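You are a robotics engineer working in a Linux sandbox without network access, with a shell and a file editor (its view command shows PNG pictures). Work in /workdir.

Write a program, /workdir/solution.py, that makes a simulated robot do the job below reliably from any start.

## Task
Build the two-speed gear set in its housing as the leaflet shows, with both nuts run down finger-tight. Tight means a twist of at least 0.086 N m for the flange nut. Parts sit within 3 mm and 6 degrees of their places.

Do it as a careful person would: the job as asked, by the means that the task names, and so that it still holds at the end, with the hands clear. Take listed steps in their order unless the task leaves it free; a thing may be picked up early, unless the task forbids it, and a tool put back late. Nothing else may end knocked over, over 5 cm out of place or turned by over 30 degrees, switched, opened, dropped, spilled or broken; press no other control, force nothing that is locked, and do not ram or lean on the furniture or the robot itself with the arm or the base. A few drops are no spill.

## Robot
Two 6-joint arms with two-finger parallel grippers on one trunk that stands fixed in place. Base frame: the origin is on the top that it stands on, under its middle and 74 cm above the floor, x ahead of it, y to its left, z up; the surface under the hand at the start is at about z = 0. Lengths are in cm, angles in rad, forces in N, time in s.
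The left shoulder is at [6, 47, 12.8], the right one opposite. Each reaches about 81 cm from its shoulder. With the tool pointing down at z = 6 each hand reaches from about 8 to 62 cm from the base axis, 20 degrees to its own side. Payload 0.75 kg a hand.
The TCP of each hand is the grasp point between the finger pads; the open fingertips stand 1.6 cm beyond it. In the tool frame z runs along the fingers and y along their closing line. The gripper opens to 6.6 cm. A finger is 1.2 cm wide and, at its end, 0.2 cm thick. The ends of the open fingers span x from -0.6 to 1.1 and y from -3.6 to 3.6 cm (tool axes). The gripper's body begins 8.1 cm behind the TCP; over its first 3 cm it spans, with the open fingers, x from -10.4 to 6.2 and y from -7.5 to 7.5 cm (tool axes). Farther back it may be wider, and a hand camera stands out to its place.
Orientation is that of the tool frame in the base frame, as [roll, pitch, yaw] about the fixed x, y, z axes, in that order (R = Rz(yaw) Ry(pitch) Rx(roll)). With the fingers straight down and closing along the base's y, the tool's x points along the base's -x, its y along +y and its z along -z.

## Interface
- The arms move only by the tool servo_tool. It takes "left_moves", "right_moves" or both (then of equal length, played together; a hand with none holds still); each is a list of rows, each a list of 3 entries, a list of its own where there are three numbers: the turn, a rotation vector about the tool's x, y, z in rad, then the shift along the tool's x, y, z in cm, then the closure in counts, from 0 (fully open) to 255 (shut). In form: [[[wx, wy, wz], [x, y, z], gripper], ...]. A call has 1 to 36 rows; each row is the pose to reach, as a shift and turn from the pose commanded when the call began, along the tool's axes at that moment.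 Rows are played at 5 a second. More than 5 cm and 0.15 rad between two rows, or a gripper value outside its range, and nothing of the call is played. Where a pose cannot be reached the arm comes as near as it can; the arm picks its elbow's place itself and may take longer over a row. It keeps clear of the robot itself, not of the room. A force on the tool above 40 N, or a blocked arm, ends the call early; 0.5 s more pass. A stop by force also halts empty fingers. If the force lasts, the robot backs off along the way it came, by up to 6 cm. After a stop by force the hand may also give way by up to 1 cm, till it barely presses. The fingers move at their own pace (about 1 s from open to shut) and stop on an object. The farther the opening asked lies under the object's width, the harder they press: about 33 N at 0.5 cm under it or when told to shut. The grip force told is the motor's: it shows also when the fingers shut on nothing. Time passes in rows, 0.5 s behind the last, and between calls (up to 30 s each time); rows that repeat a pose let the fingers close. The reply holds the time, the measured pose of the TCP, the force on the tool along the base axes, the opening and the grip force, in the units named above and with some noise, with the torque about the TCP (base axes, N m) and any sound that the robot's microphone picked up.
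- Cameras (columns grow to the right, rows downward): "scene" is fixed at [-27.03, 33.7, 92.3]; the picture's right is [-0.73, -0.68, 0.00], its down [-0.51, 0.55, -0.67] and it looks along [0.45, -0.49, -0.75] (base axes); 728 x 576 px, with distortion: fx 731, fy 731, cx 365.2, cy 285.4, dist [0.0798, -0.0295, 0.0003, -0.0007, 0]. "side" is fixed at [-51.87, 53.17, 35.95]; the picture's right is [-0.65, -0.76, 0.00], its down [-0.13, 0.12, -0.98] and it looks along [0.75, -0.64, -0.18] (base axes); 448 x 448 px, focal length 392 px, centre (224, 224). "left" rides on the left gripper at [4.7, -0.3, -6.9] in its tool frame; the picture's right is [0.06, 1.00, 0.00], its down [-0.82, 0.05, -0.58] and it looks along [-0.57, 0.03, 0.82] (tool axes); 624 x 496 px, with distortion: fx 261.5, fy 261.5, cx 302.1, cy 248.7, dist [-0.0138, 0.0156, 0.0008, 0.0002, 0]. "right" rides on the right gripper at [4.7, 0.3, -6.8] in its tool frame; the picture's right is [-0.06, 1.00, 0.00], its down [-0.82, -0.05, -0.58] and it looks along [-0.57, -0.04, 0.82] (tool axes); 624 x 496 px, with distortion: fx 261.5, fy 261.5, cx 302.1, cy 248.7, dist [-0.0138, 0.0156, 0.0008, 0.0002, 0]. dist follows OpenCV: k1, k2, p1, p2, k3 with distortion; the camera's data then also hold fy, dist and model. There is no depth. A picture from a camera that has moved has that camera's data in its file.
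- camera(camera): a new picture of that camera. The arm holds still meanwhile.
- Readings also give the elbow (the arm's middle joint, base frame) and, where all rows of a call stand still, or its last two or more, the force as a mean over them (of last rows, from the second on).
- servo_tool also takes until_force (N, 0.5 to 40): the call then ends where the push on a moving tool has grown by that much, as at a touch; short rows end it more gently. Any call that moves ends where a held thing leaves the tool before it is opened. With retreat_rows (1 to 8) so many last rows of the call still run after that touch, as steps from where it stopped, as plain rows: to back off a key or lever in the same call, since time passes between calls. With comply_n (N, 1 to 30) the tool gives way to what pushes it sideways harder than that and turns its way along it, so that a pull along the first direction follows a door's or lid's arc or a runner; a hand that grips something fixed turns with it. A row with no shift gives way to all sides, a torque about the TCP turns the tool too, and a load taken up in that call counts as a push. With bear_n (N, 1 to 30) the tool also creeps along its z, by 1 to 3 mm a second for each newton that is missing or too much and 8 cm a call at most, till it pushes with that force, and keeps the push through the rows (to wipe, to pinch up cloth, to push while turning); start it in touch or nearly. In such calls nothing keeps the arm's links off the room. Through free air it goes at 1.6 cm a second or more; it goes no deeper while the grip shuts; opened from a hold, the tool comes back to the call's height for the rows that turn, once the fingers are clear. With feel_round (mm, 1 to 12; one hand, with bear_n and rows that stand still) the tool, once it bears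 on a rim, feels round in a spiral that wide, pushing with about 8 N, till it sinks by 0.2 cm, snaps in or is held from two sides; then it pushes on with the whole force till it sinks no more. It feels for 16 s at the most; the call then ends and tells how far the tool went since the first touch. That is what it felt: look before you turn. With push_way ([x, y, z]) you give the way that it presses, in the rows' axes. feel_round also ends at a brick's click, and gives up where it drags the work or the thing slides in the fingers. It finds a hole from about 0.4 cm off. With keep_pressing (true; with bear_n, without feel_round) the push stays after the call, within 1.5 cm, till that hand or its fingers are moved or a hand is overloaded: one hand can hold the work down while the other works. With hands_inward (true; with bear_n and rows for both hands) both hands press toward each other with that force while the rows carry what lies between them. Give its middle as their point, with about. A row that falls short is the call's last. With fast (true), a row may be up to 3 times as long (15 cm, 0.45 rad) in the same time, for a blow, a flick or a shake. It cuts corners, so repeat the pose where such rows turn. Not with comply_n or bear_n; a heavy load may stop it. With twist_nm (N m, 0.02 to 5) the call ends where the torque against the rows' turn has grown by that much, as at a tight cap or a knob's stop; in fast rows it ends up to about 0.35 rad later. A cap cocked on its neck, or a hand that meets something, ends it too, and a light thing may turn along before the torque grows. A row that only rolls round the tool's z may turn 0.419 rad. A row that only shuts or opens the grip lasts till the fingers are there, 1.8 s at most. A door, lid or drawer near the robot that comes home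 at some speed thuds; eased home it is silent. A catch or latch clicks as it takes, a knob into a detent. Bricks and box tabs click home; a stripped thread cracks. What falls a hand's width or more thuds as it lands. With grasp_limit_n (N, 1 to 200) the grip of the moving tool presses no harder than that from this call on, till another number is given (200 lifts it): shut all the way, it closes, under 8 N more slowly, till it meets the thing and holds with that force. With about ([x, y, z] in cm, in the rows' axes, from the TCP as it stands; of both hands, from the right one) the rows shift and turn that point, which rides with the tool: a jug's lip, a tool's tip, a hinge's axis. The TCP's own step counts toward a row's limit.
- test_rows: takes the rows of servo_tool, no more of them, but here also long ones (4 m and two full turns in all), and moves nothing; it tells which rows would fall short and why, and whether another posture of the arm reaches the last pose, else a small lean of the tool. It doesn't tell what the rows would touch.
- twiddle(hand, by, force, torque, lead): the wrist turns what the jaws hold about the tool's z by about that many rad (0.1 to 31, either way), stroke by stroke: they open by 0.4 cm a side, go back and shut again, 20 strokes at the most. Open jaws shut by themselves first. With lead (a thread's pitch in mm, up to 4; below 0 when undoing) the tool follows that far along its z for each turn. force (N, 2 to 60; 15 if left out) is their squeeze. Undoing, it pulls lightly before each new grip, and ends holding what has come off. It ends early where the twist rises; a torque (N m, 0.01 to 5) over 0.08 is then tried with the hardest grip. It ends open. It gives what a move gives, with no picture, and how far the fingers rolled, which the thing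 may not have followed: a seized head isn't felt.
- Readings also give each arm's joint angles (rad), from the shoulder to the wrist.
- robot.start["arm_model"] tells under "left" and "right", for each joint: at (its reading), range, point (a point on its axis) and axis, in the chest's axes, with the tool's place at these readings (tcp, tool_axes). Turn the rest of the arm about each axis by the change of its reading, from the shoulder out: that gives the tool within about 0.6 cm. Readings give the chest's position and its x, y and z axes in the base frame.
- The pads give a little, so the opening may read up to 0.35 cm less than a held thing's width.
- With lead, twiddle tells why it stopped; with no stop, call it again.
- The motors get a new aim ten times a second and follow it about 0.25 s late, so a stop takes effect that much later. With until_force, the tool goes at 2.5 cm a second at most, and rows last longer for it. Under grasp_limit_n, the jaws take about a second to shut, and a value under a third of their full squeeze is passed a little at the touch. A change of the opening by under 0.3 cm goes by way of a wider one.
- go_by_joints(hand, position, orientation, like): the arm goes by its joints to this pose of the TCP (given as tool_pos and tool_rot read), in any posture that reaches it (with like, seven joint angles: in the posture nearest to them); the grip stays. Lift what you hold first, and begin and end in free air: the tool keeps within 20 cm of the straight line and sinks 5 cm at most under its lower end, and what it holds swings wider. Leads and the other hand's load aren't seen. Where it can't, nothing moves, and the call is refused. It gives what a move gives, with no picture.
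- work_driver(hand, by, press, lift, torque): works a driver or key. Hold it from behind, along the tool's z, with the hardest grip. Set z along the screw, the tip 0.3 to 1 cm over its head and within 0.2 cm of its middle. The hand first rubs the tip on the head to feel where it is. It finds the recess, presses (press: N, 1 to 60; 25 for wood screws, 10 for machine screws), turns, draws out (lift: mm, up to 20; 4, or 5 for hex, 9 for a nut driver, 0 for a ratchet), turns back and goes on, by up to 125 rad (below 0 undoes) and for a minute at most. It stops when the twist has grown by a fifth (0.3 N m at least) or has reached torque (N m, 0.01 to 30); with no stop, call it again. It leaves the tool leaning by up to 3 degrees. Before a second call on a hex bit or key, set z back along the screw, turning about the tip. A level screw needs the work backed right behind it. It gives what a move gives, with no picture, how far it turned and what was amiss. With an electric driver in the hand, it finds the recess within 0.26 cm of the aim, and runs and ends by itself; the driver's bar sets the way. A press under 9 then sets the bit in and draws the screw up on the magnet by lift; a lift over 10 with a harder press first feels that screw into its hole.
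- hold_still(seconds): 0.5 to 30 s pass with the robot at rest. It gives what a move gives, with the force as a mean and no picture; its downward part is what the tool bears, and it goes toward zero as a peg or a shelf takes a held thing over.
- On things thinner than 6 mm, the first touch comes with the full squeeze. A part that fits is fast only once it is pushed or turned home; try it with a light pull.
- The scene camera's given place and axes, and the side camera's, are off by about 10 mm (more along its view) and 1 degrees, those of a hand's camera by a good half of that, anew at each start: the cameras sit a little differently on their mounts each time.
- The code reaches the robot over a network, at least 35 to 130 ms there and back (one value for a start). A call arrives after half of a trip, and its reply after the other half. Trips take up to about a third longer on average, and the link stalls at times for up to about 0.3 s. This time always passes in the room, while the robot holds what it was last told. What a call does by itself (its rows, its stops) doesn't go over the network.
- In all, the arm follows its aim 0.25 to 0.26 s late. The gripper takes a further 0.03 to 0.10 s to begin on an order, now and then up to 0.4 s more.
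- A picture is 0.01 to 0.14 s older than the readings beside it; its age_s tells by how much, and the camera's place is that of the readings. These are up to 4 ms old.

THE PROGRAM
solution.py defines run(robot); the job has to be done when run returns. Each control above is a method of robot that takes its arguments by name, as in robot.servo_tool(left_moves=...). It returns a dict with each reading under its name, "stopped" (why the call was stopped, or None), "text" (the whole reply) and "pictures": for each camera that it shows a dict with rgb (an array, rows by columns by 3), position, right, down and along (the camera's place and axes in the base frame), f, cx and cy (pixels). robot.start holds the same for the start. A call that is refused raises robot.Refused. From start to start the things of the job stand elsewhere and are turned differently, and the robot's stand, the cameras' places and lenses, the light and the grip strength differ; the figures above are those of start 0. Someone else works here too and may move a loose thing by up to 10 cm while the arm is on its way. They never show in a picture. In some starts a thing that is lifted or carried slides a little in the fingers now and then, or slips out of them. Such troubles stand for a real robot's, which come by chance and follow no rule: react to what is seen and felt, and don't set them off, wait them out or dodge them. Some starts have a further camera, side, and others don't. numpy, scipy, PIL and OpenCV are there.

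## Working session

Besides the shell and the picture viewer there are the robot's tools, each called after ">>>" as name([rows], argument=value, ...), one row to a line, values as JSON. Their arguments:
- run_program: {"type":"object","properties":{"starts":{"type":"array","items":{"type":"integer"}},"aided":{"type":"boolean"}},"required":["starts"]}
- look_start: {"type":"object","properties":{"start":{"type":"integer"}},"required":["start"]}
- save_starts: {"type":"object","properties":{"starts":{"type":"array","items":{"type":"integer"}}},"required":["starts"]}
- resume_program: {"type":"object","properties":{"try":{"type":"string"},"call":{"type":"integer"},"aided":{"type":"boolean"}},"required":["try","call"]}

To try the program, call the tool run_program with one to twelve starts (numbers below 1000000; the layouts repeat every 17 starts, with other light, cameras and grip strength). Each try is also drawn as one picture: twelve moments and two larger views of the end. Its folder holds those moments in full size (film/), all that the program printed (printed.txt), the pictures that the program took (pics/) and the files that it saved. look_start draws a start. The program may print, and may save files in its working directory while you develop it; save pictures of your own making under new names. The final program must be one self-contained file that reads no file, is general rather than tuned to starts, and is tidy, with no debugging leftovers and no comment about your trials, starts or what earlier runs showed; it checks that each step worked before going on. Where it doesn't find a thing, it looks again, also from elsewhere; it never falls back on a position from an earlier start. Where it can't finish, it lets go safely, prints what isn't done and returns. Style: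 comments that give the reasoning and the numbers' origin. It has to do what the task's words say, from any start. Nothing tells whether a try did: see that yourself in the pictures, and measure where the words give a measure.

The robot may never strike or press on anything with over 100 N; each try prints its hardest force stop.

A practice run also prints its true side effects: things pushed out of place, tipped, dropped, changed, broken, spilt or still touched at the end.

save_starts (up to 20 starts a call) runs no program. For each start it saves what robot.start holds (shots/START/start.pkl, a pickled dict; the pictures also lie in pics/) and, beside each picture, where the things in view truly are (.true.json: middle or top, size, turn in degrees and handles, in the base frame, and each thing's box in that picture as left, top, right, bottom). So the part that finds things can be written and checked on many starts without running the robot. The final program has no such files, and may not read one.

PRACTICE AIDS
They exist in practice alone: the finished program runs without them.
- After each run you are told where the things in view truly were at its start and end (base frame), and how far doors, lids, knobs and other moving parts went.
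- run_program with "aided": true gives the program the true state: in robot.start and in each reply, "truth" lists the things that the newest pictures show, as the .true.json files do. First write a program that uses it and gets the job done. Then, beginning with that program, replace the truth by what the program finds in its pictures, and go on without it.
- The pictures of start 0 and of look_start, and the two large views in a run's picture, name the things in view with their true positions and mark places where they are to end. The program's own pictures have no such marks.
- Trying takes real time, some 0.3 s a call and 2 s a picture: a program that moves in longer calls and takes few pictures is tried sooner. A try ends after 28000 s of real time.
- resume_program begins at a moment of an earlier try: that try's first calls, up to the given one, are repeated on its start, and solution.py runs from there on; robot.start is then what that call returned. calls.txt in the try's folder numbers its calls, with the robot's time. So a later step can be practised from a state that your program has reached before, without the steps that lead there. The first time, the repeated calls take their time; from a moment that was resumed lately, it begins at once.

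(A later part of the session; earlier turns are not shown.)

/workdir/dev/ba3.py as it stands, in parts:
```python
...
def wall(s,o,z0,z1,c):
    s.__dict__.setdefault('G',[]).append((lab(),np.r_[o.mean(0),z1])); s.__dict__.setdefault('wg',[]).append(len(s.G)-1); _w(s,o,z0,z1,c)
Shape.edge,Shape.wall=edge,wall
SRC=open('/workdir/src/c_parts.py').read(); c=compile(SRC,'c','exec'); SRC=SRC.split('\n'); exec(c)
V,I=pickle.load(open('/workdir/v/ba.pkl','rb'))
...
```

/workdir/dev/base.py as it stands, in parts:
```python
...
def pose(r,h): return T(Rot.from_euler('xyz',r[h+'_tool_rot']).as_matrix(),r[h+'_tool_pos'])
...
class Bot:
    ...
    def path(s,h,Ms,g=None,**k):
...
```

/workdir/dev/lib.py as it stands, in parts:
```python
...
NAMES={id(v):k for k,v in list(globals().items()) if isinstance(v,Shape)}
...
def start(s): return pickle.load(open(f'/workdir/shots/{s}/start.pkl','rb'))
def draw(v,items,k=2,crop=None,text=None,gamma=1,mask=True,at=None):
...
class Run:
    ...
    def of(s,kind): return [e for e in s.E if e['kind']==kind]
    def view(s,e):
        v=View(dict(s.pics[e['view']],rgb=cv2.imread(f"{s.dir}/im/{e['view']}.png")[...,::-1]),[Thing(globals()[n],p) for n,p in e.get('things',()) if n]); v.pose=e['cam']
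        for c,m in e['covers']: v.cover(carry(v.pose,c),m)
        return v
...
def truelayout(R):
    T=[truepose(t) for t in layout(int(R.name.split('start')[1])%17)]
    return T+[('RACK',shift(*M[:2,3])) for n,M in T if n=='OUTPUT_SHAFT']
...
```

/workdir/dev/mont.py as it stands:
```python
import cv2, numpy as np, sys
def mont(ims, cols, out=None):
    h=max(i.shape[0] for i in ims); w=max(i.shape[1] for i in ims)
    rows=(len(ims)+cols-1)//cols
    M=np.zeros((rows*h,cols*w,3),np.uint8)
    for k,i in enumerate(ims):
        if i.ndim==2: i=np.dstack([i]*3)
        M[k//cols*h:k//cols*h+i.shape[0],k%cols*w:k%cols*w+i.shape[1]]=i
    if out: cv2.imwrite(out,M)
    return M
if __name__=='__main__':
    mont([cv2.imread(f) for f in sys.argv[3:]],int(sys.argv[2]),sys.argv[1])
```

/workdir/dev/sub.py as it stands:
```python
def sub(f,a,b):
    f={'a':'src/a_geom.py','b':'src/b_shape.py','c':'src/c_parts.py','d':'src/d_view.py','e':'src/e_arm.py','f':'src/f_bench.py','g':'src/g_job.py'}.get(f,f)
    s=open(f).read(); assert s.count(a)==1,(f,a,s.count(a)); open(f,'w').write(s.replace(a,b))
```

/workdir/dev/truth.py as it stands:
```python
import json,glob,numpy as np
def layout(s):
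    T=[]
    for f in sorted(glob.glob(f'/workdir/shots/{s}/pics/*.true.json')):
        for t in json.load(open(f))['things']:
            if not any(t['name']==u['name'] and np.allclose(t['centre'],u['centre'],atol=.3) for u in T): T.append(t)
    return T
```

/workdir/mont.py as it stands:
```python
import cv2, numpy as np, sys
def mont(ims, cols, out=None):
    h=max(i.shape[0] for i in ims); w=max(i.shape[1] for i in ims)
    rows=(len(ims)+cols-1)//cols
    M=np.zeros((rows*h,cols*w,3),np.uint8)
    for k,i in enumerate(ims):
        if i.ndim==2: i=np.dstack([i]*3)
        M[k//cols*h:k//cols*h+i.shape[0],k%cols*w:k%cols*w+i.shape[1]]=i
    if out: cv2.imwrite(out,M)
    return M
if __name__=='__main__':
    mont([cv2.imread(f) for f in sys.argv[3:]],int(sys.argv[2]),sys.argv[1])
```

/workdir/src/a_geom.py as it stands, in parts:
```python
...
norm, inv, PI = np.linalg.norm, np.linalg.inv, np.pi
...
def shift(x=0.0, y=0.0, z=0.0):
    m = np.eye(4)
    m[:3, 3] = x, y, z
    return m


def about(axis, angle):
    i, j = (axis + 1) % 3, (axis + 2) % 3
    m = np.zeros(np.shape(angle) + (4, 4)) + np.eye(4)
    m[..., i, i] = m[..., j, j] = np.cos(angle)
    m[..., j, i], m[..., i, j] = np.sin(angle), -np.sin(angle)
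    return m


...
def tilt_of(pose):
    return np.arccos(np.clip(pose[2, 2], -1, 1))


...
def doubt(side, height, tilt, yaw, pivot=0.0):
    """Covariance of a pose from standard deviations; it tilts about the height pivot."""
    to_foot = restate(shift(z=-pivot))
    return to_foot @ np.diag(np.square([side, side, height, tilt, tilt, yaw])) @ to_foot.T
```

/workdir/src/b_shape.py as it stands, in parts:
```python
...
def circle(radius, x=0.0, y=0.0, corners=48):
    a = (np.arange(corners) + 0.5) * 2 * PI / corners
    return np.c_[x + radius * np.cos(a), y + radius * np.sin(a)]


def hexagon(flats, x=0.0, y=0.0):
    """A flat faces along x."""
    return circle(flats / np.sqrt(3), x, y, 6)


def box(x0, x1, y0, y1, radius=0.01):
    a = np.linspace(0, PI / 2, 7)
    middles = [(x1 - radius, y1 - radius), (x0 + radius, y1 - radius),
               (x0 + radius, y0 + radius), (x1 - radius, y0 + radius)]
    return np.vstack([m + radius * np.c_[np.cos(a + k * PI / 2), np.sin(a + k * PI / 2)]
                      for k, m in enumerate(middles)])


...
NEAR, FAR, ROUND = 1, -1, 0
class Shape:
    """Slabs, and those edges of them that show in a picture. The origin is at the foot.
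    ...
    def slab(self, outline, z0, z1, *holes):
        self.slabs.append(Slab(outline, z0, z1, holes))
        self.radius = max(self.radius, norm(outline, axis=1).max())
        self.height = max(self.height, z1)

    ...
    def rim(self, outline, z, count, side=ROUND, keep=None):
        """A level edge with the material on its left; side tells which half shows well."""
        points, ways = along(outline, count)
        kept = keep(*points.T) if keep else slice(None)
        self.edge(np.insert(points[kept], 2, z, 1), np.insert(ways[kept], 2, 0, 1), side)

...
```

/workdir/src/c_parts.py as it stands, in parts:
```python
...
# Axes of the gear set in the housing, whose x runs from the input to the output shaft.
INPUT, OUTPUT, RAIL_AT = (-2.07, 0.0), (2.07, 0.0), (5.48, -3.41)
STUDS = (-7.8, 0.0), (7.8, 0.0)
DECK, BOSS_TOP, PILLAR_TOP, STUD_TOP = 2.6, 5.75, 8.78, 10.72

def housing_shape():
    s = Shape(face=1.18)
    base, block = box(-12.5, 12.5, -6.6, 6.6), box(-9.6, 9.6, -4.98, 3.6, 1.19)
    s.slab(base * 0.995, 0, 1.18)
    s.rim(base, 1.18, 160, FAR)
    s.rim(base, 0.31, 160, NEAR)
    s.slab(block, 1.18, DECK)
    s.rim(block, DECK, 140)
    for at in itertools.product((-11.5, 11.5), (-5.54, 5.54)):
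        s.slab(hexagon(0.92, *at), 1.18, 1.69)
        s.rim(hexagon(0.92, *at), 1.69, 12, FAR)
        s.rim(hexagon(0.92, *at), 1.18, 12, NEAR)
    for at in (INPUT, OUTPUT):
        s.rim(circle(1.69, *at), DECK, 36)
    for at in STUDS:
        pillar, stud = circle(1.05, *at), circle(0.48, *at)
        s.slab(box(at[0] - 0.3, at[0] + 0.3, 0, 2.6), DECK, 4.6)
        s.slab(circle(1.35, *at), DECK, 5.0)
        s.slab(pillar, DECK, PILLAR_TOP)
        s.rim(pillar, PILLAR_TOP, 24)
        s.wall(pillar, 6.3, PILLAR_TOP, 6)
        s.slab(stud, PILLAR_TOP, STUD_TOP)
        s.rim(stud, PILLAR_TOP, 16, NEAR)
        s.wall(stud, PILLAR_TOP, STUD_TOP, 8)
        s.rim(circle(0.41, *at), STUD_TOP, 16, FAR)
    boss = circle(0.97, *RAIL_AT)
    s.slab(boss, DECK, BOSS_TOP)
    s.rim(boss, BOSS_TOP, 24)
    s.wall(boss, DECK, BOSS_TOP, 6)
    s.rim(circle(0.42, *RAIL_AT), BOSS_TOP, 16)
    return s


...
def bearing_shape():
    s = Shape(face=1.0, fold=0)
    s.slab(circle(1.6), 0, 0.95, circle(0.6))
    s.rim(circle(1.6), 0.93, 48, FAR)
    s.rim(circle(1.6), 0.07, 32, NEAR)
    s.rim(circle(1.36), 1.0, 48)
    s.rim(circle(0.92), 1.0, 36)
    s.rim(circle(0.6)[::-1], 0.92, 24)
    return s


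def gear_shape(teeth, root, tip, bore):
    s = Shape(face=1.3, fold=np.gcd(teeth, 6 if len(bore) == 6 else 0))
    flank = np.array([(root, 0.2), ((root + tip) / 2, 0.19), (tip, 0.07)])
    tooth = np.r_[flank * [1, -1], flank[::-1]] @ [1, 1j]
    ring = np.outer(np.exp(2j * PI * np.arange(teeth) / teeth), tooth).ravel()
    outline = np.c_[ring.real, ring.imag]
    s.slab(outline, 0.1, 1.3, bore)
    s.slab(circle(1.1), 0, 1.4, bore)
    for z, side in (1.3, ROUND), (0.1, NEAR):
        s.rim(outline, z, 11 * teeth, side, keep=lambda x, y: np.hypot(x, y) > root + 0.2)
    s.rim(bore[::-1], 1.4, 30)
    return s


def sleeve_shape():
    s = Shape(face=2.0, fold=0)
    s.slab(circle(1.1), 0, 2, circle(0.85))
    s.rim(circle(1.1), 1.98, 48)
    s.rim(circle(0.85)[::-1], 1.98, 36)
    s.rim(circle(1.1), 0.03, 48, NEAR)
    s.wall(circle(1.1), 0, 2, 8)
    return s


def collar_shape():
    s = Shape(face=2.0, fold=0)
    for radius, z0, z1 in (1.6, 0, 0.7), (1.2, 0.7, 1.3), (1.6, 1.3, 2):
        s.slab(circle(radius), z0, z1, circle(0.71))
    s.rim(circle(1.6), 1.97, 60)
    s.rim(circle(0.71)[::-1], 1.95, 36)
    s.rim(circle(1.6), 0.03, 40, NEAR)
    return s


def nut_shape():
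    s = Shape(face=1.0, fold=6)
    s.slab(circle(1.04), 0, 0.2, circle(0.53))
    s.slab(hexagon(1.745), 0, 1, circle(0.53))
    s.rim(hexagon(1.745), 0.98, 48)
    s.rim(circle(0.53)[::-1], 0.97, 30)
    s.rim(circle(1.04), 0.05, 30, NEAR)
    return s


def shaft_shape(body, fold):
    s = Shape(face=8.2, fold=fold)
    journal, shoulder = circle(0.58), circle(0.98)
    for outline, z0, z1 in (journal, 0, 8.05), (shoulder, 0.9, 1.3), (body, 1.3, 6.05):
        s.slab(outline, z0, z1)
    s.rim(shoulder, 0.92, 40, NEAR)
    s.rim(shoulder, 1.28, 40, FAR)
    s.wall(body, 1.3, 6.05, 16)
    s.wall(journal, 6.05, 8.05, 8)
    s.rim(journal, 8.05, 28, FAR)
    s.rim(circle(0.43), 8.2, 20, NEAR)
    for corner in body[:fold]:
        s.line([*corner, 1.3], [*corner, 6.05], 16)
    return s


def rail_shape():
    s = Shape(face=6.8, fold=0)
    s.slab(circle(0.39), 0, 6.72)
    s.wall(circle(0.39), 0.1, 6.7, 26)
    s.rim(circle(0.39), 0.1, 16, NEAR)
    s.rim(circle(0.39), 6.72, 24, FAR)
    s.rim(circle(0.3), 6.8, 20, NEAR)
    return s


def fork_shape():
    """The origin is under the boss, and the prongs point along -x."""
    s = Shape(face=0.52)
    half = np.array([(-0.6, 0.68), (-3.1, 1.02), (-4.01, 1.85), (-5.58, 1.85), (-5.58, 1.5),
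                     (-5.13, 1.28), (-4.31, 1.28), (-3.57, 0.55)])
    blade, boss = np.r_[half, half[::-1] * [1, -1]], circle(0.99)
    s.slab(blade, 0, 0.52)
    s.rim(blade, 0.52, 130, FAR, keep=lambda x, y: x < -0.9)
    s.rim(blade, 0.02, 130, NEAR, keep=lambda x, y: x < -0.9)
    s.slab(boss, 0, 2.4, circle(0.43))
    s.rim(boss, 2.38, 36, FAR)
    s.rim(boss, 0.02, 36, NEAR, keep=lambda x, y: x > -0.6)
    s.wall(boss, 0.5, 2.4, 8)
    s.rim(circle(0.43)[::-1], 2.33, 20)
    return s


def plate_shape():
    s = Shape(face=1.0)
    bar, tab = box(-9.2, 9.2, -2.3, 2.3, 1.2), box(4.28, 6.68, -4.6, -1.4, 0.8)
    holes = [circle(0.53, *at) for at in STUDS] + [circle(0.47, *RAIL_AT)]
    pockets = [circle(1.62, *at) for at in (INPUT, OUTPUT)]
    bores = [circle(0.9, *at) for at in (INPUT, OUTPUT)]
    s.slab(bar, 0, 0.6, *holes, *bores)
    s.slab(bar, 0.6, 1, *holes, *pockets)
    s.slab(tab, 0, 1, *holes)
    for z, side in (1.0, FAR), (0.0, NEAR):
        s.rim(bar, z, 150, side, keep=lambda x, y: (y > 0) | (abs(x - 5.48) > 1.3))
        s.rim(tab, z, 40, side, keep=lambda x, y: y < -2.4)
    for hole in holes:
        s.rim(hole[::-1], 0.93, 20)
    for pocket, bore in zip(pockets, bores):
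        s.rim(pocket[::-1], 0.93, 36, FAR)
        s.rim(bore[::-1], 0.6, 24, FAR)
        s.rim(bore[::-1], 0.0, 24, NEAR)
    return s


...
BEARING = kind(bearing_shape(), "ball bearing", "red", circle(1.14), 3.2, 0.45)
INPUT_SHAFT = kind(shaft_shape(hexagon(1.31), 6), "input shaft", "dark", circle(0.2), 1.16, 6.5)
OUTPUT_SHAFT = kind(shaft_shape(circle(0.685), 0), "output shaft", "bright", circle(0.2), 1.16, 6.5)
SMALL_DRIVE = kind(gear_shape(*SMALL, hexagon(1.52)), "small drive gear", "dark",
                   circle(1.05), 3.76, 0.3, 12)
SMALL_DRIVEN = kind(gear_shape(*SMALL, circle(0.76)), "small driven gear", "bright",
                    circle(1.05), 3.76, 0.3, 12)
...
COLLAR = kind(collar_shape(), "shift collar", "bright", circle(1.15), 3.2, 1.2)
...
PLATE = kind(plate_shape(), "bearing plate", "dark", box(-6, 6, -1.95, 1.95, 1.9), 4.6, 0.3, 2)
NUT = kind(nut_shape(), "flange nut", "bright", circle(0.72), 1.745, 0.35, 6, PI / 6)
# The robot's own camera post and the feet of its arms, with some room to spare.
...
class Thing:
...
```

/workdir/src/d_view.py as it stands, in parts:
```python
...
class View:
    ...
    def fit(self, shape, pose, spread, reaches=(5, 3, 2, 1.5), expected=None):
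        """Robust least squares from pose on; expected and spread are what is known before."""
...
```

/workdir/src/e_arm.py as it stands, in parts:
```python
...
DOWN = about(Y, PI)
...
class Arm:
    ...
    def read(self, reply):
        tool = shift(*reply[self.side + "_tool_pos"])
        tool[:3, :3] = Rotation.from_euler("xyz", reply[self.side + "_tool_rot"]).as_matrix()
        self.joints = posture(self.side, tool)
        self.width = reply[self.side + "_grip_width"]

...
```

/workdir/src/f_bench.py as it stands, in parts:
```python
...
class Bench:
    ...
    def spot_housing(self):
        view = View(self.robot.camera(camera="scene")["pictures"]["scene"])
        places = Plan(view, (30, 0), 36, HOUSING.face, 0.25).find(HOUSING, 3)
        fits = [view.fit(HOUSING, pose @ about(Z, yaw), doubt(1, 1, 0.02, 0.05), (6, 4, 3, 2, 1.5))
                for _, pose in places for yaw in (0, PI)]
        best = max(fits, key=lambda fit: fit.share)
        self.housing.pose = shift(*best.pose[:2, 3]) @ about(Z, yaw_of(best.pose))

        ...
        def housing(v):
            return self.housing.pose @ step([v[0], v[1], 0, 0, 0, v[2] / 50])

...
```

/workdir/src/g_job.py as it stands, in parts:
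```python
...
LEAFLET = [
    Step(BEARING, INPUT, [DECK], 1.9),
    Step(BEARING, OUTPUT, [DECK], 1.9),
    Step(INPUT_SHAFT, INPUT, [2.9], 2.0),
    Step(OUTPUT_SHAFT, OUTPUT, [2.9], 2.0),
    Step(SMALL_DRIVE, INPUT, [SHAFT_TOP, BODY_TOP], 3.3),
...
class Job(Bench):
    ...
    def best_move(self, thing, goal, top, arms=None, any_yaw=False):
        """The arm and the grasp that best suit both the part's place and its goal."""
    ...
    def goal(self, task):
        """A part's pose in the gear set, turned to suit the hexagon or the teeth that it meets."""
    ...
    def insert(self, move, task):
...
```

```bash
cd /workdir && python - <<'E'
exec(open('dev/sub.py').read())
sub('c','(-2.07, 0.0), (2.07, 0.0), (5.48, -3.41)','(-2.06, 0.0), (2.06, 0.0), (5.48, -3.4)')
sub('c','2.6, 5.75, 8.78, 10.72','2.4, 5.55, 8.55, 10.5')
sub('c','''    s = Shape(face=1.18)
    base, block = box(-12.5, 12.5, -6.6, 6.6), box(-9.6, 9.6, -4.98, 3.6, 1.19)
    s.slab(base * 0.995, 0, 1.18)
    s.rim(base, 1.18, 160, FAR)
    s.rim(base, 0.31, 160, NEAR)
    s.slab(block, 1.18, DECK)
    s.rim(block, DECK, 140)
    for at in itertools.product((-11.5, 11.5), (-5.54, 5.54)):
        s.slab(hexagon(0.92, *at), 1.18, 1.69)
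        s.rim(hexagon(0.92, *at), 1.69, 12, FAR)
        s.rim(hexagon(0.92, *at), 1.18, 12, NEAR)
    for at in (INPUT, OUTPUT):
        s.rim(circle(1.69, *at), DECK, 36)
''','''    s = Shape(face=0.92)
    base, block = box(-12.5, 12.5, -6.6, 6.6), box(-9.6, 9.6, -4.98, 3.6, 1.19)
    s.slab(base * 0.995, 0, 0.92)
    s.rim(base, 0.92, 160, FAR)
    s.rim(base, 0.1, 160, NEAR)
    s.slab(block, 0.92, DECK)
    s.rim(block, DECK, 140)
    for at in itertools.product((-11.4, 11.4), (-5.5, 5.5)):
        s.slab(hexagon(1.1, *at), 0.92, 1.42)
        s.rim(hexagon(1.1, *at), 1.42, 12)
    for at in (INPUT, OUTPUT):
        s.rim(circle(1.68, *at), DECK - 0.06, 36)
''')
sub('c','DECK, 4.6)','DECK, 4.4)'); sub('c','DECK, 5.0)','DECK, 4.8)'); sub('c','pillar, 6.3,','pillar, 6.1,')
sub('c','circle(0.42, *RAIL_AT), BOSS_TOP, 16','circle(0.42, *RAIL_AT), BOSS_TOP - 0.04, 16')
sub('c','''    s.rim(circle(1.6), 0.93, 48, FAR)
    s.rim(circle(1.6), 0.07, 32, NEAR)
    s.rim(circle(1.36), 1.0, 48)
    s.rim(circle(0.92), 1.0, 36)
    s.rim(circle(0.6)[::-1], 0.92, 24)''','''    s.rim(circle(1.58), 0.9, 48, FAR)
    s.rim(circle(1.58), 0.1, 32, NEAR)
    s.rim(circle(1.32), 1.03, 48)
    s.rim(circle(0.91), 1.03, 36)
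    s.rim(circle(0.6)[::-1], 0.95, 24)''')
sub('c','(shoulder, 0.9, 1.3), (body, 1.3, 6.05)','(shoulder, 1, 1.5), (body, 1.5, 6.3)')
sub('c','(journal, 0, 8.05)','(journal, 0, 8.1)')
sub('c','''    s.rim(shoulder, 0.92, 40, NEAR)
    s.rim(shoulder, 1.28, 40, FAR)
    s.wall(body, 1.3, 6.05, 16)
    s.wall(journal, 6.05, 8.05, 8)
    s.rim(journal, 8.05, 28, FAR)''','''    s.rim(shoulder, 1.02, 40, NEAR)
    s.rim(shoulder, 1.48, 40, FAR)
    s.wall(body, 1.5, 6.3, 16)
    s.wall(journal, 6.4, 8.1, 8)
    s.rim(journal, 8.1, 28, FAR)''')
sub('c','[*corner, 1.3], [*corner, 6.05]','[*corner, 1.5], [*corner, 6.3]')
sub('c','hexagon(1.31)','hexagon(1.28)')
s=open('src/c_parts.py').read().replace('hexagon(1.52)','hexagon(1.47)').replace('circle(0.76)','circle(0.72)'); open('src/c_parts.py','w').write(s)
sub('c','s.rim(bore[::-1], 1.4, 30)','s.rim(bore[::-1], 1.37, 30)')
sub('c','''    s.slab(circle(1.1), 0, 2, circle(0.85))
    s.rim(circle(1.1), 1.98, 48)
    s.rim(circle(0.85)[::-1], 1.98, 36)
    s.rim(circle(1.1), 0.03, 48, NEAR)
    s.wall(circle(1.1), 0, 2, 8)''','''    s.slab(circle(1.08), 0, 2, circle(0.79))
    s.rim(circle(1.08), 1.96, 48)
    s.rim(circle(0.79)[::-1], 1.96, 36)
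    s.rim(circle(1.08), 0.06, 48, NEAR)
    s.wall(circle(1.08), 0, 2, 8)''')
sub('c','s.rim(circle(1.6), 1.97, 60)','s.rim(circle(1.58), 1.98, 60)'); sub('c','s.rim(circle(1.6), 0.03, 40, NEAR)','s.rim(circle(1.58), 0.03, 40, NEAR)')
sub('c','''    s.slab(circle(1.04), 0, 0.2, circle(0.53))
    s.slab(hexagon(1.745), 0, 1, circle(0.53))
    s.rim(hexagon(1.745), 0.98, 48)
    s.rim(circle(0.53)[::-1], 0.97, 30)
    s.rim(circle(1.04), 0.05, 30, NEAR)''','''    s.slab(circle(1.03), 0, 0.2, circle(0.5))
    s.slab(hexagon(1.72), 0, 1, circle(0.5))
    s.rim(hexagon(1.72), 1.0, 48)
    s.rim(circle(0.5)[::-1], 1.0, 30)
    s.rim(circle(1.03), 0.05, 30, NEAR)''')
sub('c','circle(0.72), 1.745','circle(0.7), 1.72')
sub('c','s.rim(circle(0.3), 6.8, 20, NEAR)','s.rim(circle(0.34), 6.75, 20, NEAR)')
sub('c','s.slab(blade, 0, 0.52)\n    s.rim(blade, 0.52, 130','s.slab(blade, 0, 0.6)\n    s.rim(blade, 0.6, 130'); sub('c','face=0.52','face=0.6')
sub('c','circle(0.99)','circle(0.98)')
sub('c','box(-9.2, 9.2, -2.3, 2.3, 1.2)','box(-9.17, 9.17, -2.27, 2.27, 1.2)')
sub('c','pockets = [circle(1.62','pockets = [circle(1.59'); sub('c','bores = [circle(0.9,','bores = [circle(0.92,')
E
python dev/ba2.py 009 010 011_start15 012 019 020 && python dev/ba3.py | cut -c1-110
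```

```text
263 909
0 162405 1.314; 1 162405 0.428; 2 162405 0.317; 3 162405 0.249; 4 162405 0.225; 5 162405 0.212; 6 162405 0.206
mm: out dz aniso dx dy | sd out,dz
BEARING
  rim(circle(1.58), 0.9, 48, FAR)                   n 4140  0.02 -0.55 | 0.03 0.12
  rim(circle(1.58), 0.1, 32, NEAR)                  n 1414 -0.59 -0.94 | 0.08 0.19
  rim(circle(1.32), 1.03, 48)                       n 9043 -0.01  0.34 | 0.02 0.09
  rim(circle(0.91), 1.03, 36)                       n 6065 -0.03  0.26 | 0.02 0.10
  rim(circle(0.6)[::-1], 0.95, 24)                  n 3998  0.07  0.16 | 0.02 0.10
COLLAR
  rim(circle(1.58), 1.98, 60)                       n 2358  0.04  0.16 | 0.03 0.13
  rim(circle(0.71)[::-1], 1.95, 36)                 n 1463 -0.04 -0.11 | 0.04 0.13
  rim(circle(1.58), 0.03, 40, NEAR)                 n  493 -0.21 -0.17 | 0.13 0.25
FORK
  rim(blade, 0.6, 130, FAR, keep=lambda x, y: x <   -3.7  0.0 n  930  0.04  0.12  0.02  0.28  0.10 | 0.11 0.24
  rim(blade, 0.02, 130, NEAR, keep=lambda x, y: x   -3.7  0.0 n  851 -0.35 -0.28 -0.10  0.26 -0.02 | 0.13 0.26
  rim(boss, 2.38, 36, FAR)                           0.0 -0.0 n  299 -0.13  0.18 -0.04  0.03  0.02 | 0.15 0.29
  rim(boss, 0.02, 36, NEAR, keep=lambda x, y: x >    0.4 -0.0 n  179 -0.13  0.17  0.07 -0.01  0.02 | 0.20 0.33
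  wall(boss, 0.5, 2.4, 8)                           -0.0  0.0 n  216 -0.19  0.00  0.03  0.09 -0.01 | 0.12 0.40
  rim(circle(0.43)[::-1], 2.33, 20)                  0.0  0.0 n  331 -0.03  0.09 -0.00 -0.05  0.04 | 0.09 0.23
HOUSING
  rim(base, 0.92, 160, FAR)                          0.0 -0.0 n13110  0.21 -0.09 -0.02  0.00  0.00 | 0.04 0.11
  rim(base, 0.1, 160, NEAR)                          0.0 -0.0 n 5248 -0.45  0.70  0.41 -0.08 -0.66 | 0.08 0.17
  rim(block, DECK, 140)                              0.0 -0.7 n16047  0.00  0.08 -0.05 -0.04 -0.05 | 0.02 0.09
  rim(hexagon(1.1, *at), 1.42, 12)                 -11.4 -5.5 n 1276  0.10  0.27 -0.00  0.00 -0.14 | 0.04 0.13
  rim(hexagon(1.1, *at), 1.42, 12)                 -11.4  5.5 n 1206  0.16  0.32 -0.00 -0.07  0.01 | 0.04 0.16
  rim(hexagon(1.1, *at), 1.42, 12)                  11.4 -5.5 n 1116  0.07  0.16 -0.00  0.02 -0.02 | 0.05 0.14
  rim(hexagon(1.1, *at), 1.42, 12)                  11.4  5.5 n 1053  0.08  0.15 -0.00 -0.04  0.10 | 0.05 0.16
  rim(circle(1.68, *at), DECK - 0.06, 36)           -2.1  0.0 n 4165  0.05 -0.17  0.00 -0.21 -0.08 | 0.03 0.11
  rim(circle(1.68, *at), DECK - 0.06, 36)            2.1  0.0 n 3907  0.02 -0.15  0.00  0.16 -0.12 | 0.03 0.11
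  rim(pillar, PILLAR_TOP, 24)                       -7.8 -0.0 n 2185 -0.01 -0.08  0.00 -0.05  0.06 | 0.03 0.11
  wall(pillar, 6.1, PILLAR_TOP, 6)                  -7.8 -0.0 n 1424  0.07 -1.27 -0.00 -0.11  0.06 | 0.03 4.39
  rim(stud, PILLAR_TOP, 16, NEAR)                   -7.8 -0.0 n  945 -0.04  0.44 -0.00 -0.05 -0.11 | 0.06 0.14
  wall(stud, PILLAR_TOP, STUD_TOP, 8)               -7.8  0.0 n 1695  0.14  1.25  0.00 -0.01  0.09 | 0.02 3.69
  rim(circle(0.41, *at), STUD_TOP, 16, FAR)         -7.8 -0.0 n  920  0.15 -0.29 -0.00 -0.05  0.18 | 0.06 0.14
  rim(pillar, PILLAR_TOP, 24)                        7.8  0.0 n 1847 -0.02 -0.13  0.00 -0.01  0.14 | 0.03 0.11
  wall(pillar, 6.1, PILLAR_TOP, 6)                   7.8 -0.0 n 1166  0.06 -1.70  0.00  0.07  0.16 | 0.04 4.70
  rim(stud, PILLAR_TOP, 16, NEAR)                    7.8  0.0 n  782 -0.10  0.35 -0.00 -0.09 -0.02 | 0.07 0.15
  wall(stud, PILLAR_TOP, STUD_TOP, 8)                7.8  0.0 n 1318  0.01 -0.04 -0.00 -0.13  0.17 | 0.03 3.34
  rim(circle(0.41, *at), STUD_TOP, 16, FAR)          7.8  0.0 n  796  0.08 -0.24 -0.00  0.00  0.12 | 0.07 0.15
  rim(boss, BOSS_TOP, 24)                            5.5 -3.4 n 2654  0.06 -0.03 -0.00  0.05 -0.08 | 0.02 0.10
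  wall(boss, DECK, BOSS_TOP, 6)                      5.5 -3.4 n 1359  0.03 -0.03 -0.00  0.05  0.06 | 0.04 4.27
  rim(circle(0.42, *RAIL_AT), BOSS_TOP - 0.04, 16)   5.5 -3.4 n 1793 -0.06 -0.05 -0.00  0.05 -0.06 | 0.03 0.11
INPUT_SHAFT
  rim(shoulder, 1.02, 40, NEAR)                     n  640 -0.24  0.22 | 0.11 0.26
  rim(shoulder, 1.48, 40, FAR)                      n  518  0.01  0.21 | 0.07 0.36
  wall(body, 1.5, 6.3, 16)                          n 1068 -0.04 -0.84 | 0.04 2.60
  wall(journal, 6.4, 8.1, 8)                        n  654 -0.15 -0.02 | 0.04 0.40
  rim(journal, 8.1, 28, FAR)                        n  616  0.01  0.29 | 0.05 0.16
  rim(circle(0.43), 8.2, 20, NEAR)                  n  190 -0.01  0.51 | 0.11 0.19
  line([*corner, 1.5], [*corner, 6.3], 16)          n  130 -0.08 -0.12 | 0.09 2.88
  line([*corner, 1.5], [*corner, 6.3], 16)          n  114  0.03  0.14 | 0.12 2.92
  line([*corner, 1.5], [*corner, 6.3], 16)          n  496 -0.04  0.04 | 0.08 2.86
  line([*corner, 1.5], [*corner, 6.3], 16)          n  554  0.13  1.74 | 0.06 2.70
  line([*corner, 1.5], [*corner, 6.3], 16)          n  212 -0.01 -0.05 | 0.15 3.00
  line([*corner, 1.5], [*corner, 6.3], 16)          n  273 -0.04 -0.17 | 0.09 2.99
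LARGE_DRIVE
  rim(outline, z, 11 * teeth, side, keep=lambda x,  n 2901  0.04 -0.18 | 0.03 0.13
  rim(outline, z, 11 * teeth, side, keep=lambda x,  n  948 -0.19  0.56 | 0.09 0.23
  rim(bore[::-1], 1.37, 30)                         n  780  0.03  0.18 | 0.07 0.18
LARGE_DRIVEN
  rim(outline, z, 11 * teeth, side, keep=lambda x,  n 5280  0.11 -0.00 | 0.02 0.11
  rim(outline, z, 11 * teeth, side, keep=lambda x,  n  576 -0.09  0.15 | 0.08 0.25
  rim(bore[::-1], 1.37, 30)                         n 1187  0.05 -0.32 | 0.04 0.14
NUT
  rim(hexagon(1.72), 1.0, 48)                       n 2040  0.04  0.47 | 0.04 0.13
  rim(circle(0.5)[::-1], 1.0, 30)                   n 1396  0.08  0.56 | 0.04 0.13
  rim(circle(1.03), 0.05, 30, NEAR)                 n  497 -0.21  0.10 | 0.13 0.26
OUTPUT_SHAFT
  rim(shoulder, 1.02, 40, NEAR)                     n  808  0.36  0.25 | 0.12 0.27
  rim(shoulder, 1.48, 40, FAR)                      n  426 -0.01  0.78 | 0.12 0.40
  wall(body, 1.5, 6.3, 16)                          n 1199  0.00 -0.19 | 0.04 2.78
  wall(journal, 6.4, 8.1, 8)                        n  639  0.17 -0.02 | 0.04 0.40
  rim(journal, 8.1, 28, FAR)                        n  434 -0.23 -0.61 | 0.10 0.18
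  rim(circle(0.43), 8.2, 20, NEAR)                  n  300  0.27 -0.94 | 0.11 0.19
PLATE
  rim(bar, z, 150, side, keep=lambda x, y: (y > 0)  -0.3  0.1 n 1690 -0.02  0.20 -0.06  0.02  0.10 | 0.11 0.21
  rim(tab, z, 40, side, keep=lambda x, y: y < -2.4   5.5 -3.8 n  223 -0.13  0.06 -0.02 -0.00  0.01 | 0.22 0.32
  rim(bar, z, 150, side, keep=lambda x, y: (y > 0)  -0.3  0.1 n 1206 -0.32 -0.15  0.14  0.03 -0.17 | 0.14 0.22
  rim(tab, z, 40, side, keep=lambda x, y: y < -2.4   5.5 -3.8 n  232 -0.22  0.20 -0.04  0.06 -0.00 | 0.21 0.30
  rim(hole[::-1], 0.93, 20)                         -7.8 -0.0 n  363 -0.05  0.18 -0.01  0.05  0.06 | 0.09 0.23
  rim(hole[::-1], 0.93, 20)                          7.8 -0.0 n  374 -0.04  0.05 -0.03  0.08  0.04 | 0.09 0.22
  rim(hole[::-1], 0.93, 20)                          5.5 -3.4 n  387 -0.07  0.01 -0.02  0.05  0.06 | 0.09 0.22
  rim(pocket[::-1], 0.93, 36, FAR)                  -2.1 -0.0 n  369 -0.76  0.21 -0.03 -0.04  0.04 | 0.13 0.30
  rim(bore[::-1], 0.6, 24, FAR)                     -2.1  0.0 n  156 -0.78 -0.44  0.01  0.00 -0.03 | 0.17 0.35
  rim(bore[::-1], 0.0, 24, NEAR)                    -2.1  0.0 n  195 -0.21  0.00  0.13 -0.00  0.05 | 0.21 0.32
  rim(pocket[::-1], 0.93, 36, FAR)                   2.1 -0.0 n  366 -0.79  0.32  0.04  0.25  0.02 | 0.13 0.29
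  rim(bore[::-1], 0.6, 24, FAR)                      2.1 -0.0 n  148 -0.82 -0.42  0.01  0.18 -0.06 | 0.17 0.34
  rim(bore[::-1], 0.0, 24, NEAR)                     2.1 -0.0 n  187 -0.15  0.13 -0.02  0.18  0.01 | 0.21 0.32
RACK
  rim(block, 1.8, 100)                              -0.0 -0.0 n  452 -0.18 -0.14  0.18  0.01  0.05 | 0.15 0.33
  rim(block, 0.0, 100, NEAR)                        -0.0 -0.0 n  154 -0.12 -0.00 -0.00  0.04 -0.04 | 0.29 0.39
  rim(ears, 0.3, 120, keep=lambda x, y: abs(y) > 7   0.0  0.0 n  148 -0.13 -0.07  0.13 -0.10 -0.05 | 0.17 0.34
  rim(circle(0.45, 0, y), 0.55, 16)                 -0.0 -8.0 n   27 -0.12  0.11 -0.10  0.06 -0.12 | 0.25 0.38
  rim(circle(0.45, 0, y), 0.55, 16)                  0.0  8.0 n   78  0.02  0.11 -0.08 -0.01  0.15 | 0.11 0.35
RAIL
  wall(circle(0.39), 0.1, 6.7, 26)                  n  891 -0.04  0.01 | 0.05 0.40
  rim(circle(0.39), 0.1, 16, NEAR)                  n   67  0.06 -0.10 | 0.27 0.33
  rim(circle(0.39), 6.72, 24, FAR)                  n  226 -0.07  0.09 | 0.16 0.26
  rim(circle(0.34), 6.75, 20, NEAR)                 n  202  0.18 -0.37 | 0.18 0.25
SLEEVE
  rim(circle(1.08), 1.96, 48)                       n 1973  0.03 -0.02 | 0.04 0.13
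  rim(circle(0.79)[::-1], 1.96, 36)                 n 1835  0.06  0.04 | 0.04 0.13
  rim(circle(1.08), 0.06, 48, NEAR)                 n 1209 -0.05  0.14 | 0.08 0.20
  wall(circle(1.08), 0, 2, 8)                       n  752 -0.08  0.01 | 0.05 0.40
SMALL_DRIVE
  rim(outline, z, 11 * teeth, side, keep=lambda x,  n 2514  0.06 -0.00 | 0.03 0.13
  rim(outline, z, 11 * teeth, side, keep=lambda x,  n  868 -0.17  0.53 | 0.08 0.21
  rim(bore[::-1], 1.37, 30)                         n  924  0.02  0.35 | 0.05 0.16
SMALL_DRIVEN
  rim(outline, z, 11 * teeth, side, keep=lambda x,  n 2702  0.17  0.23 | 0.03 0.13
  rim(outline, z, 11 * teeth, side, keep=lambda x,  n  314 -0.45  0.02 | 0.15 0.29
  rim(bore[::-1], 1.37, 30)                         n 1009  0.10 -0.22 | 0.05 0.15
('BEARING', 1.9, -2) 25 [-2.073  0.01   1.9  ] [0.039 0.2   0.001]
('BEARING', 1.9, 2) 11 [2.098 0.037 1.9  ] [0.016 0.025 0.001]
('INPUT_SHAFT', 2.0, -2) 18 [-2.044 -0.019  2.   ] [0.126 0.128 0.002]
('OUTPUT_SHAFT', 2.0, 2) 12 [2.103 0.064 2.   ] [0.157 0.117 0.001]
('SMALL_DRIVE', 3.5, -2) 5 [-2.025 -0.003  3.5  ] [0.027 0.008 0.   ]
('LARGE_DRIVEN', 3.5, 2) 7 [2.011 0.053 3.5  ] [0.017 0.028 0.   ]
('SLEEVE', 4.9, -2) 3 [-2.066 -0.007  4.9  ] [0.011 0.021 0.   ]
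('COLLAR', 4.9, 2) 1 [2.043 0.075 4.901] [0. 0. 0.]
('0', 'H') [31.006 -9.994] -90.0; ('1', 'H') [26.002  4.989] -90.08; ('12', 'H') [31.009  0.001] -90.02; ('13'
```

```bash
cd /workdir && python - <<'E'
exec(open('dev/sub.py').read())
sub('c','s.rim(base, 0.1, 160, NEAR)','s.rim(base, 0.15, 160, NEAR)')
sub('c','pockets = [circle(1.59','pockets = [circle(1.66'); sub('c','bores = [circle(0.92,','bores = [circle(0.95,')
sub('c','circle(1.58), 0.9, 48','circle(1.58), 0.85, 48'); sub('c','circle(1.58), 0.1, 32','circle(1.55), 0.05, 32')
sub('c','circle(1.32), 1.03','circle(1.32), 1.05'); sub('c','circle(0.91), 1.03','circle(0.91), 1.05')
E
G=0.8 C=2 python dev/show.py 020 3 200,100,420,300 74r 62r 16r 34r
```

```text
(no output)
```

View /workdir/v/a.png

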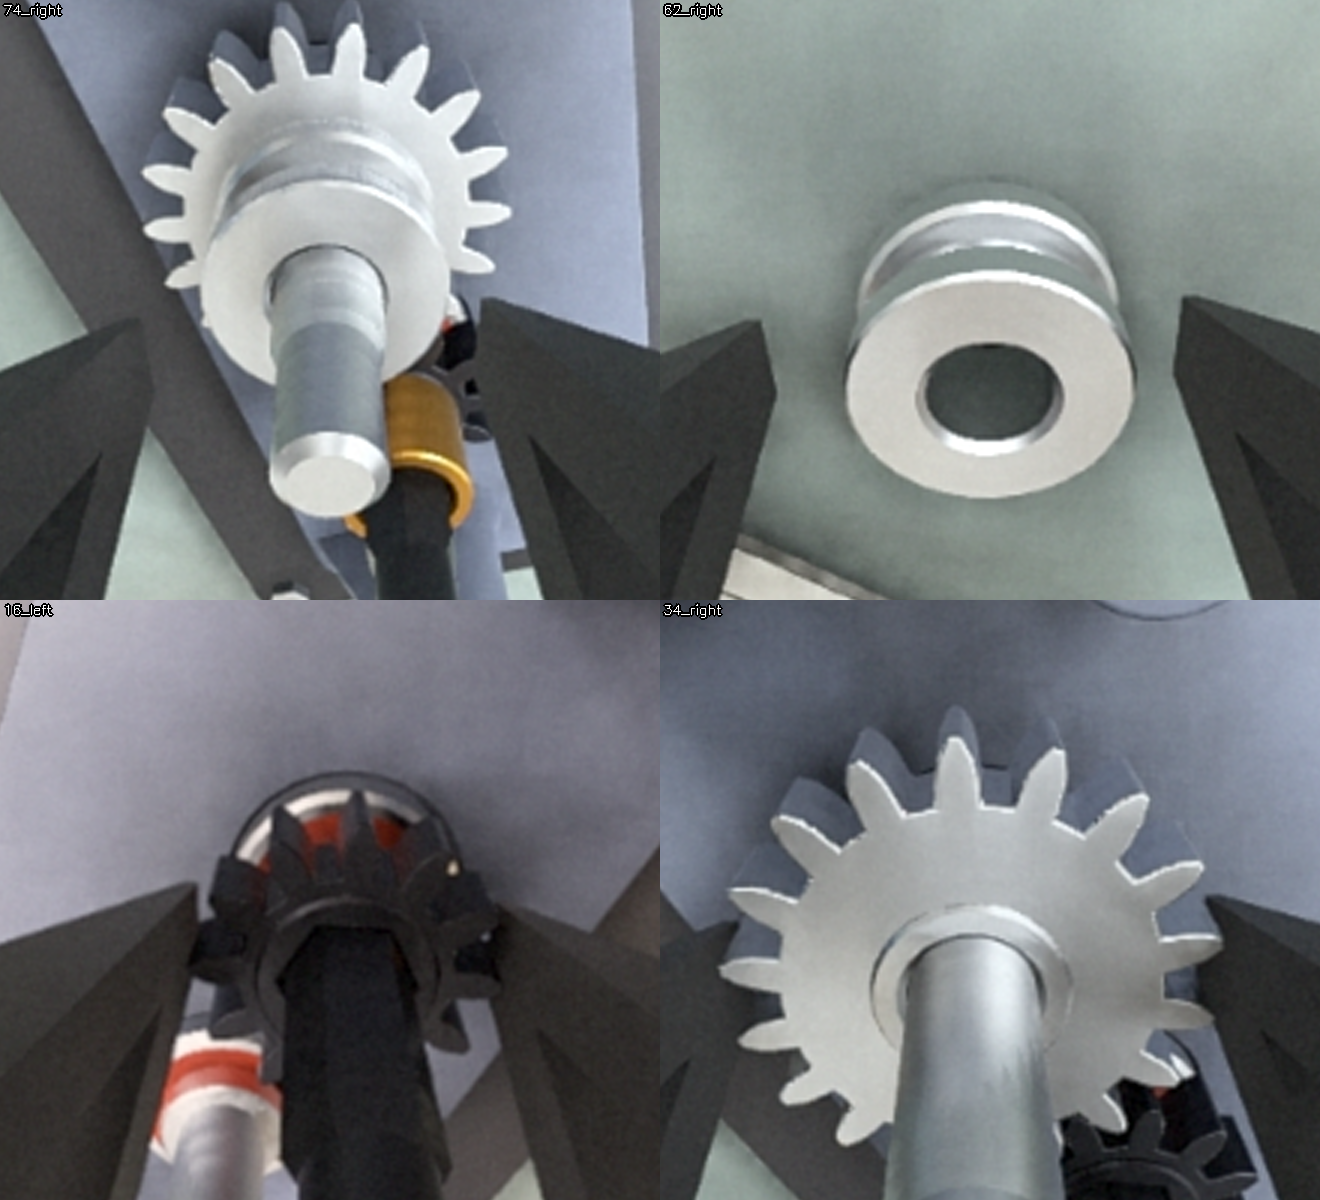

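```bash
cd /workdir && cat > t.py <<'E'
import sys; sys.path.insert(0,'dev')
exec(open('dev/lib.py').read())
R=Run('020'); ims=[]
for id in ('62_right','66_right'):
    e=max([e for e in R.of('fit') if e['view']==id and e['shape']=='COLLAR'],key=lambda e:e['fit'][1]); v=R.view(dict(e,covers=e['covers'][:6])); M=v.fit(COLLAR,e['fit'][0],doubt(.1,.1,.01,.01)).pose
    s=Shape()
    for z in (0,.25,.5,.75,1.25,1.5,1.75,2): s.rim(circle(1.6),z,24,NEAR)
    ims.append(draw(v,[(s,M)],6,700))
mont(ims,2,'v/a.png')
E
python t.py
cat > dev/plan.py <<'E'
import sys; sys.path.insert(0,'/workdir/dev')
exec(open('/workdir/dev/lib.py').read())
class Fake:
    def __init__(s,k): s.start=start(k)
    def hold_still(s,**k): return s.start
    def camera(s,**k): return s.start
def fakejob(k):
    j=Job(Fake(k)); j.spot_housing(); x,y=j.housing.pose[:2,3]; j.housing.pose=shift(round((x-1)/5)*5+1,round(y/5)*5)@about(Z,-PI/2)
    class R: name='start%d'%k
    j.loose=[Thing(globals()[n],M) for n,M in truelayout(R)]
    return j
if __name__=='__main__':
  for k in range(17):
    j=fakejob(k); o=[]
    for task in LEAFLET:
        c=[t for t in j.loose if t.shape is task.shape]
        if not c: continue
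        m=min((j.best_move(t,j.goal(task),task.gates[0],any_yaw=task.shape is INPUT_SHAFT) for t in c),key=lambda m:m.cost)
        o.append('%s:%s%.1f/%.2f'%(NAMES[id(task.shape)][:4].lower(),m.arm.side[0],m.cost,tilt_of(m.grasp@DOWN))+(str(m.thing.pose[:2,3].round().astype(int)) if m.cost>50 else ''))
        if m.cost<1.5: o.pop()
        if task.shape is not NUT: j.loose.remove(m.thing); m.thing.pose=m.goal; j.built.append(m.thing)
    print(k,j.housing.pose[:2,3],*o)
E
python dev/plan.py
```

```text
0 [ 31. -10.] outp:l2.3/0.45 smal:l2.0/0.30 rail:r2.0/0.45 smal:l5.3/0.45 bear:r2.4/0.45
1 [26.  5.]
2 [ 26. -10.] bear:l1.8/0.30 outp:l2.0/0.30 rail:r1.5/0.30 smal:l2.5/0.30 bear:l2.2/0.30
3 [26.  5.] plat:r1.7/0.00
4 [26.  5.]
5 [31.  0.] nut:l102.6/0.00[ 45 -10]
6 [ 31. -10.] bear:l2.4/0.30 outp:l2.3/0.45 smal:l1.8/0.30 rail:r2.0/0.45 bear:l2.6/0.45
7 [ 56. -20.] bear:r2.2/0.45 bear:r102.5/0.00[45 18] inpu:r102.7/0.15[36 22] outp:r102.6/0.15[36 18] rail:r2.6/0.45 bear:r103.0/0.15[39 32] bear:r102.7/0.15[31 28] nut:l202.2/0.00[30 21] nut:r102.7/0.00[30 21]
8 [ 31. -10.] outp:l2.3/0.45 smal:l1.9/0.30 rail:r2.0/0.45 smal:l4.9/0.45 bear:l2.5/0.45 nut:r102.6/0.00[52  1] nut:r102.6/0.00[52  1]
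9 [31.  0.] nut:r102.6/0.00[35 33]
10 [31.  0.] nut:l2.2/0.00 nut:r101.8/0.00[42  0]
11 [31.  0.] smal:l1.8/0.30
12 [31.  0.] nut:r102.6/0.00[41  8]
13 [31.  5.] nut:l102.6/0.00[45 -5]
14 [ 31. -10.] bear:l2.4/0.30 outp:l2.3/0.45 rail:r2.0/0.45 smal:l4.9/0.45 bear:l2.5/0.45 nut:r102.6/0.00[35 10]
15 [31.  0.] nut:r102.6/0.00[50 22]
16 [31.  0.] nut:r102.6/0.00[20 13]Traceback (most recent call last):
  File "/workdir/t.py", line 5, in <module>
    e=max([e for e in R.of('fit') if e['view']==id and e['shape']=='COLLAR'],key=lambda e:e['fit'][1]); v=R.view(dict(e,covers=e['covers'][:6])); M=v.fit(COLLAR,e['fit'][0],doubt(.1,.1,.01,.01)).pose
                                                                                                                                                    ~~~~~^^^^^^^^^^^^^^^^^^^^^^^^^^^^^^^^^^^^^^^^^
  File "<string>", line 40, in _g
  File "<string>", line 46, in _fit
TypeError: 'str' object is not callable
```

View /workdir/v/a.png

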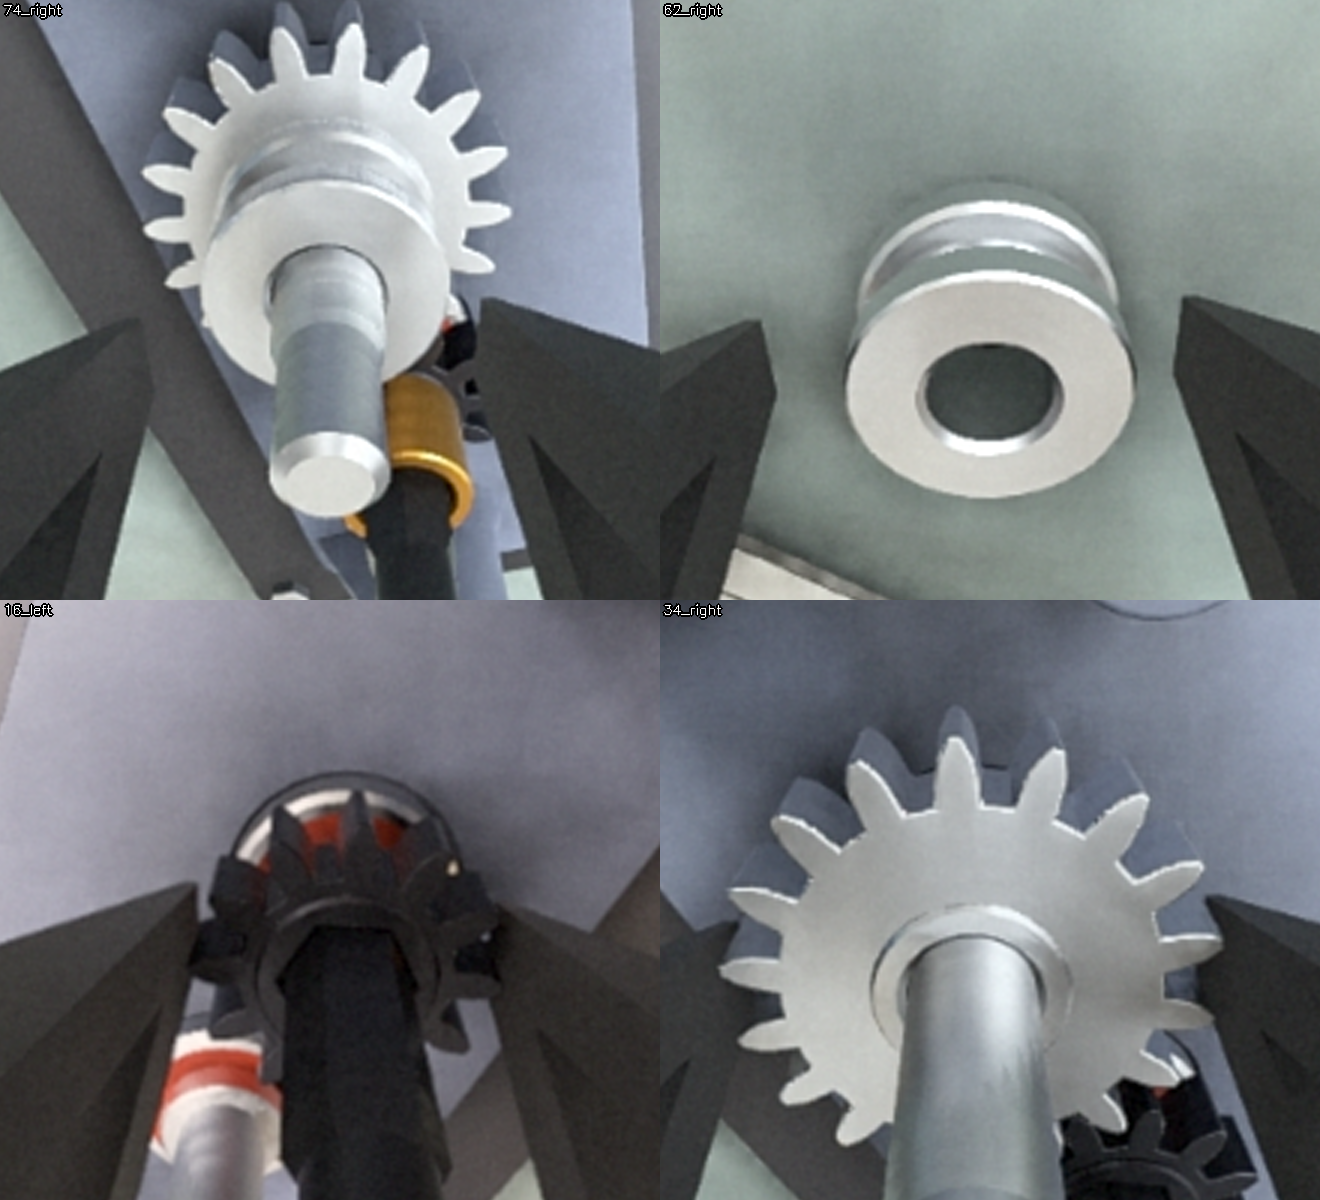

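```bash
cd /workdir && sed -i 's/for id in/for vid in/; s/==id /==vid /' t.py && python t.py
```

```text
(no output)
```

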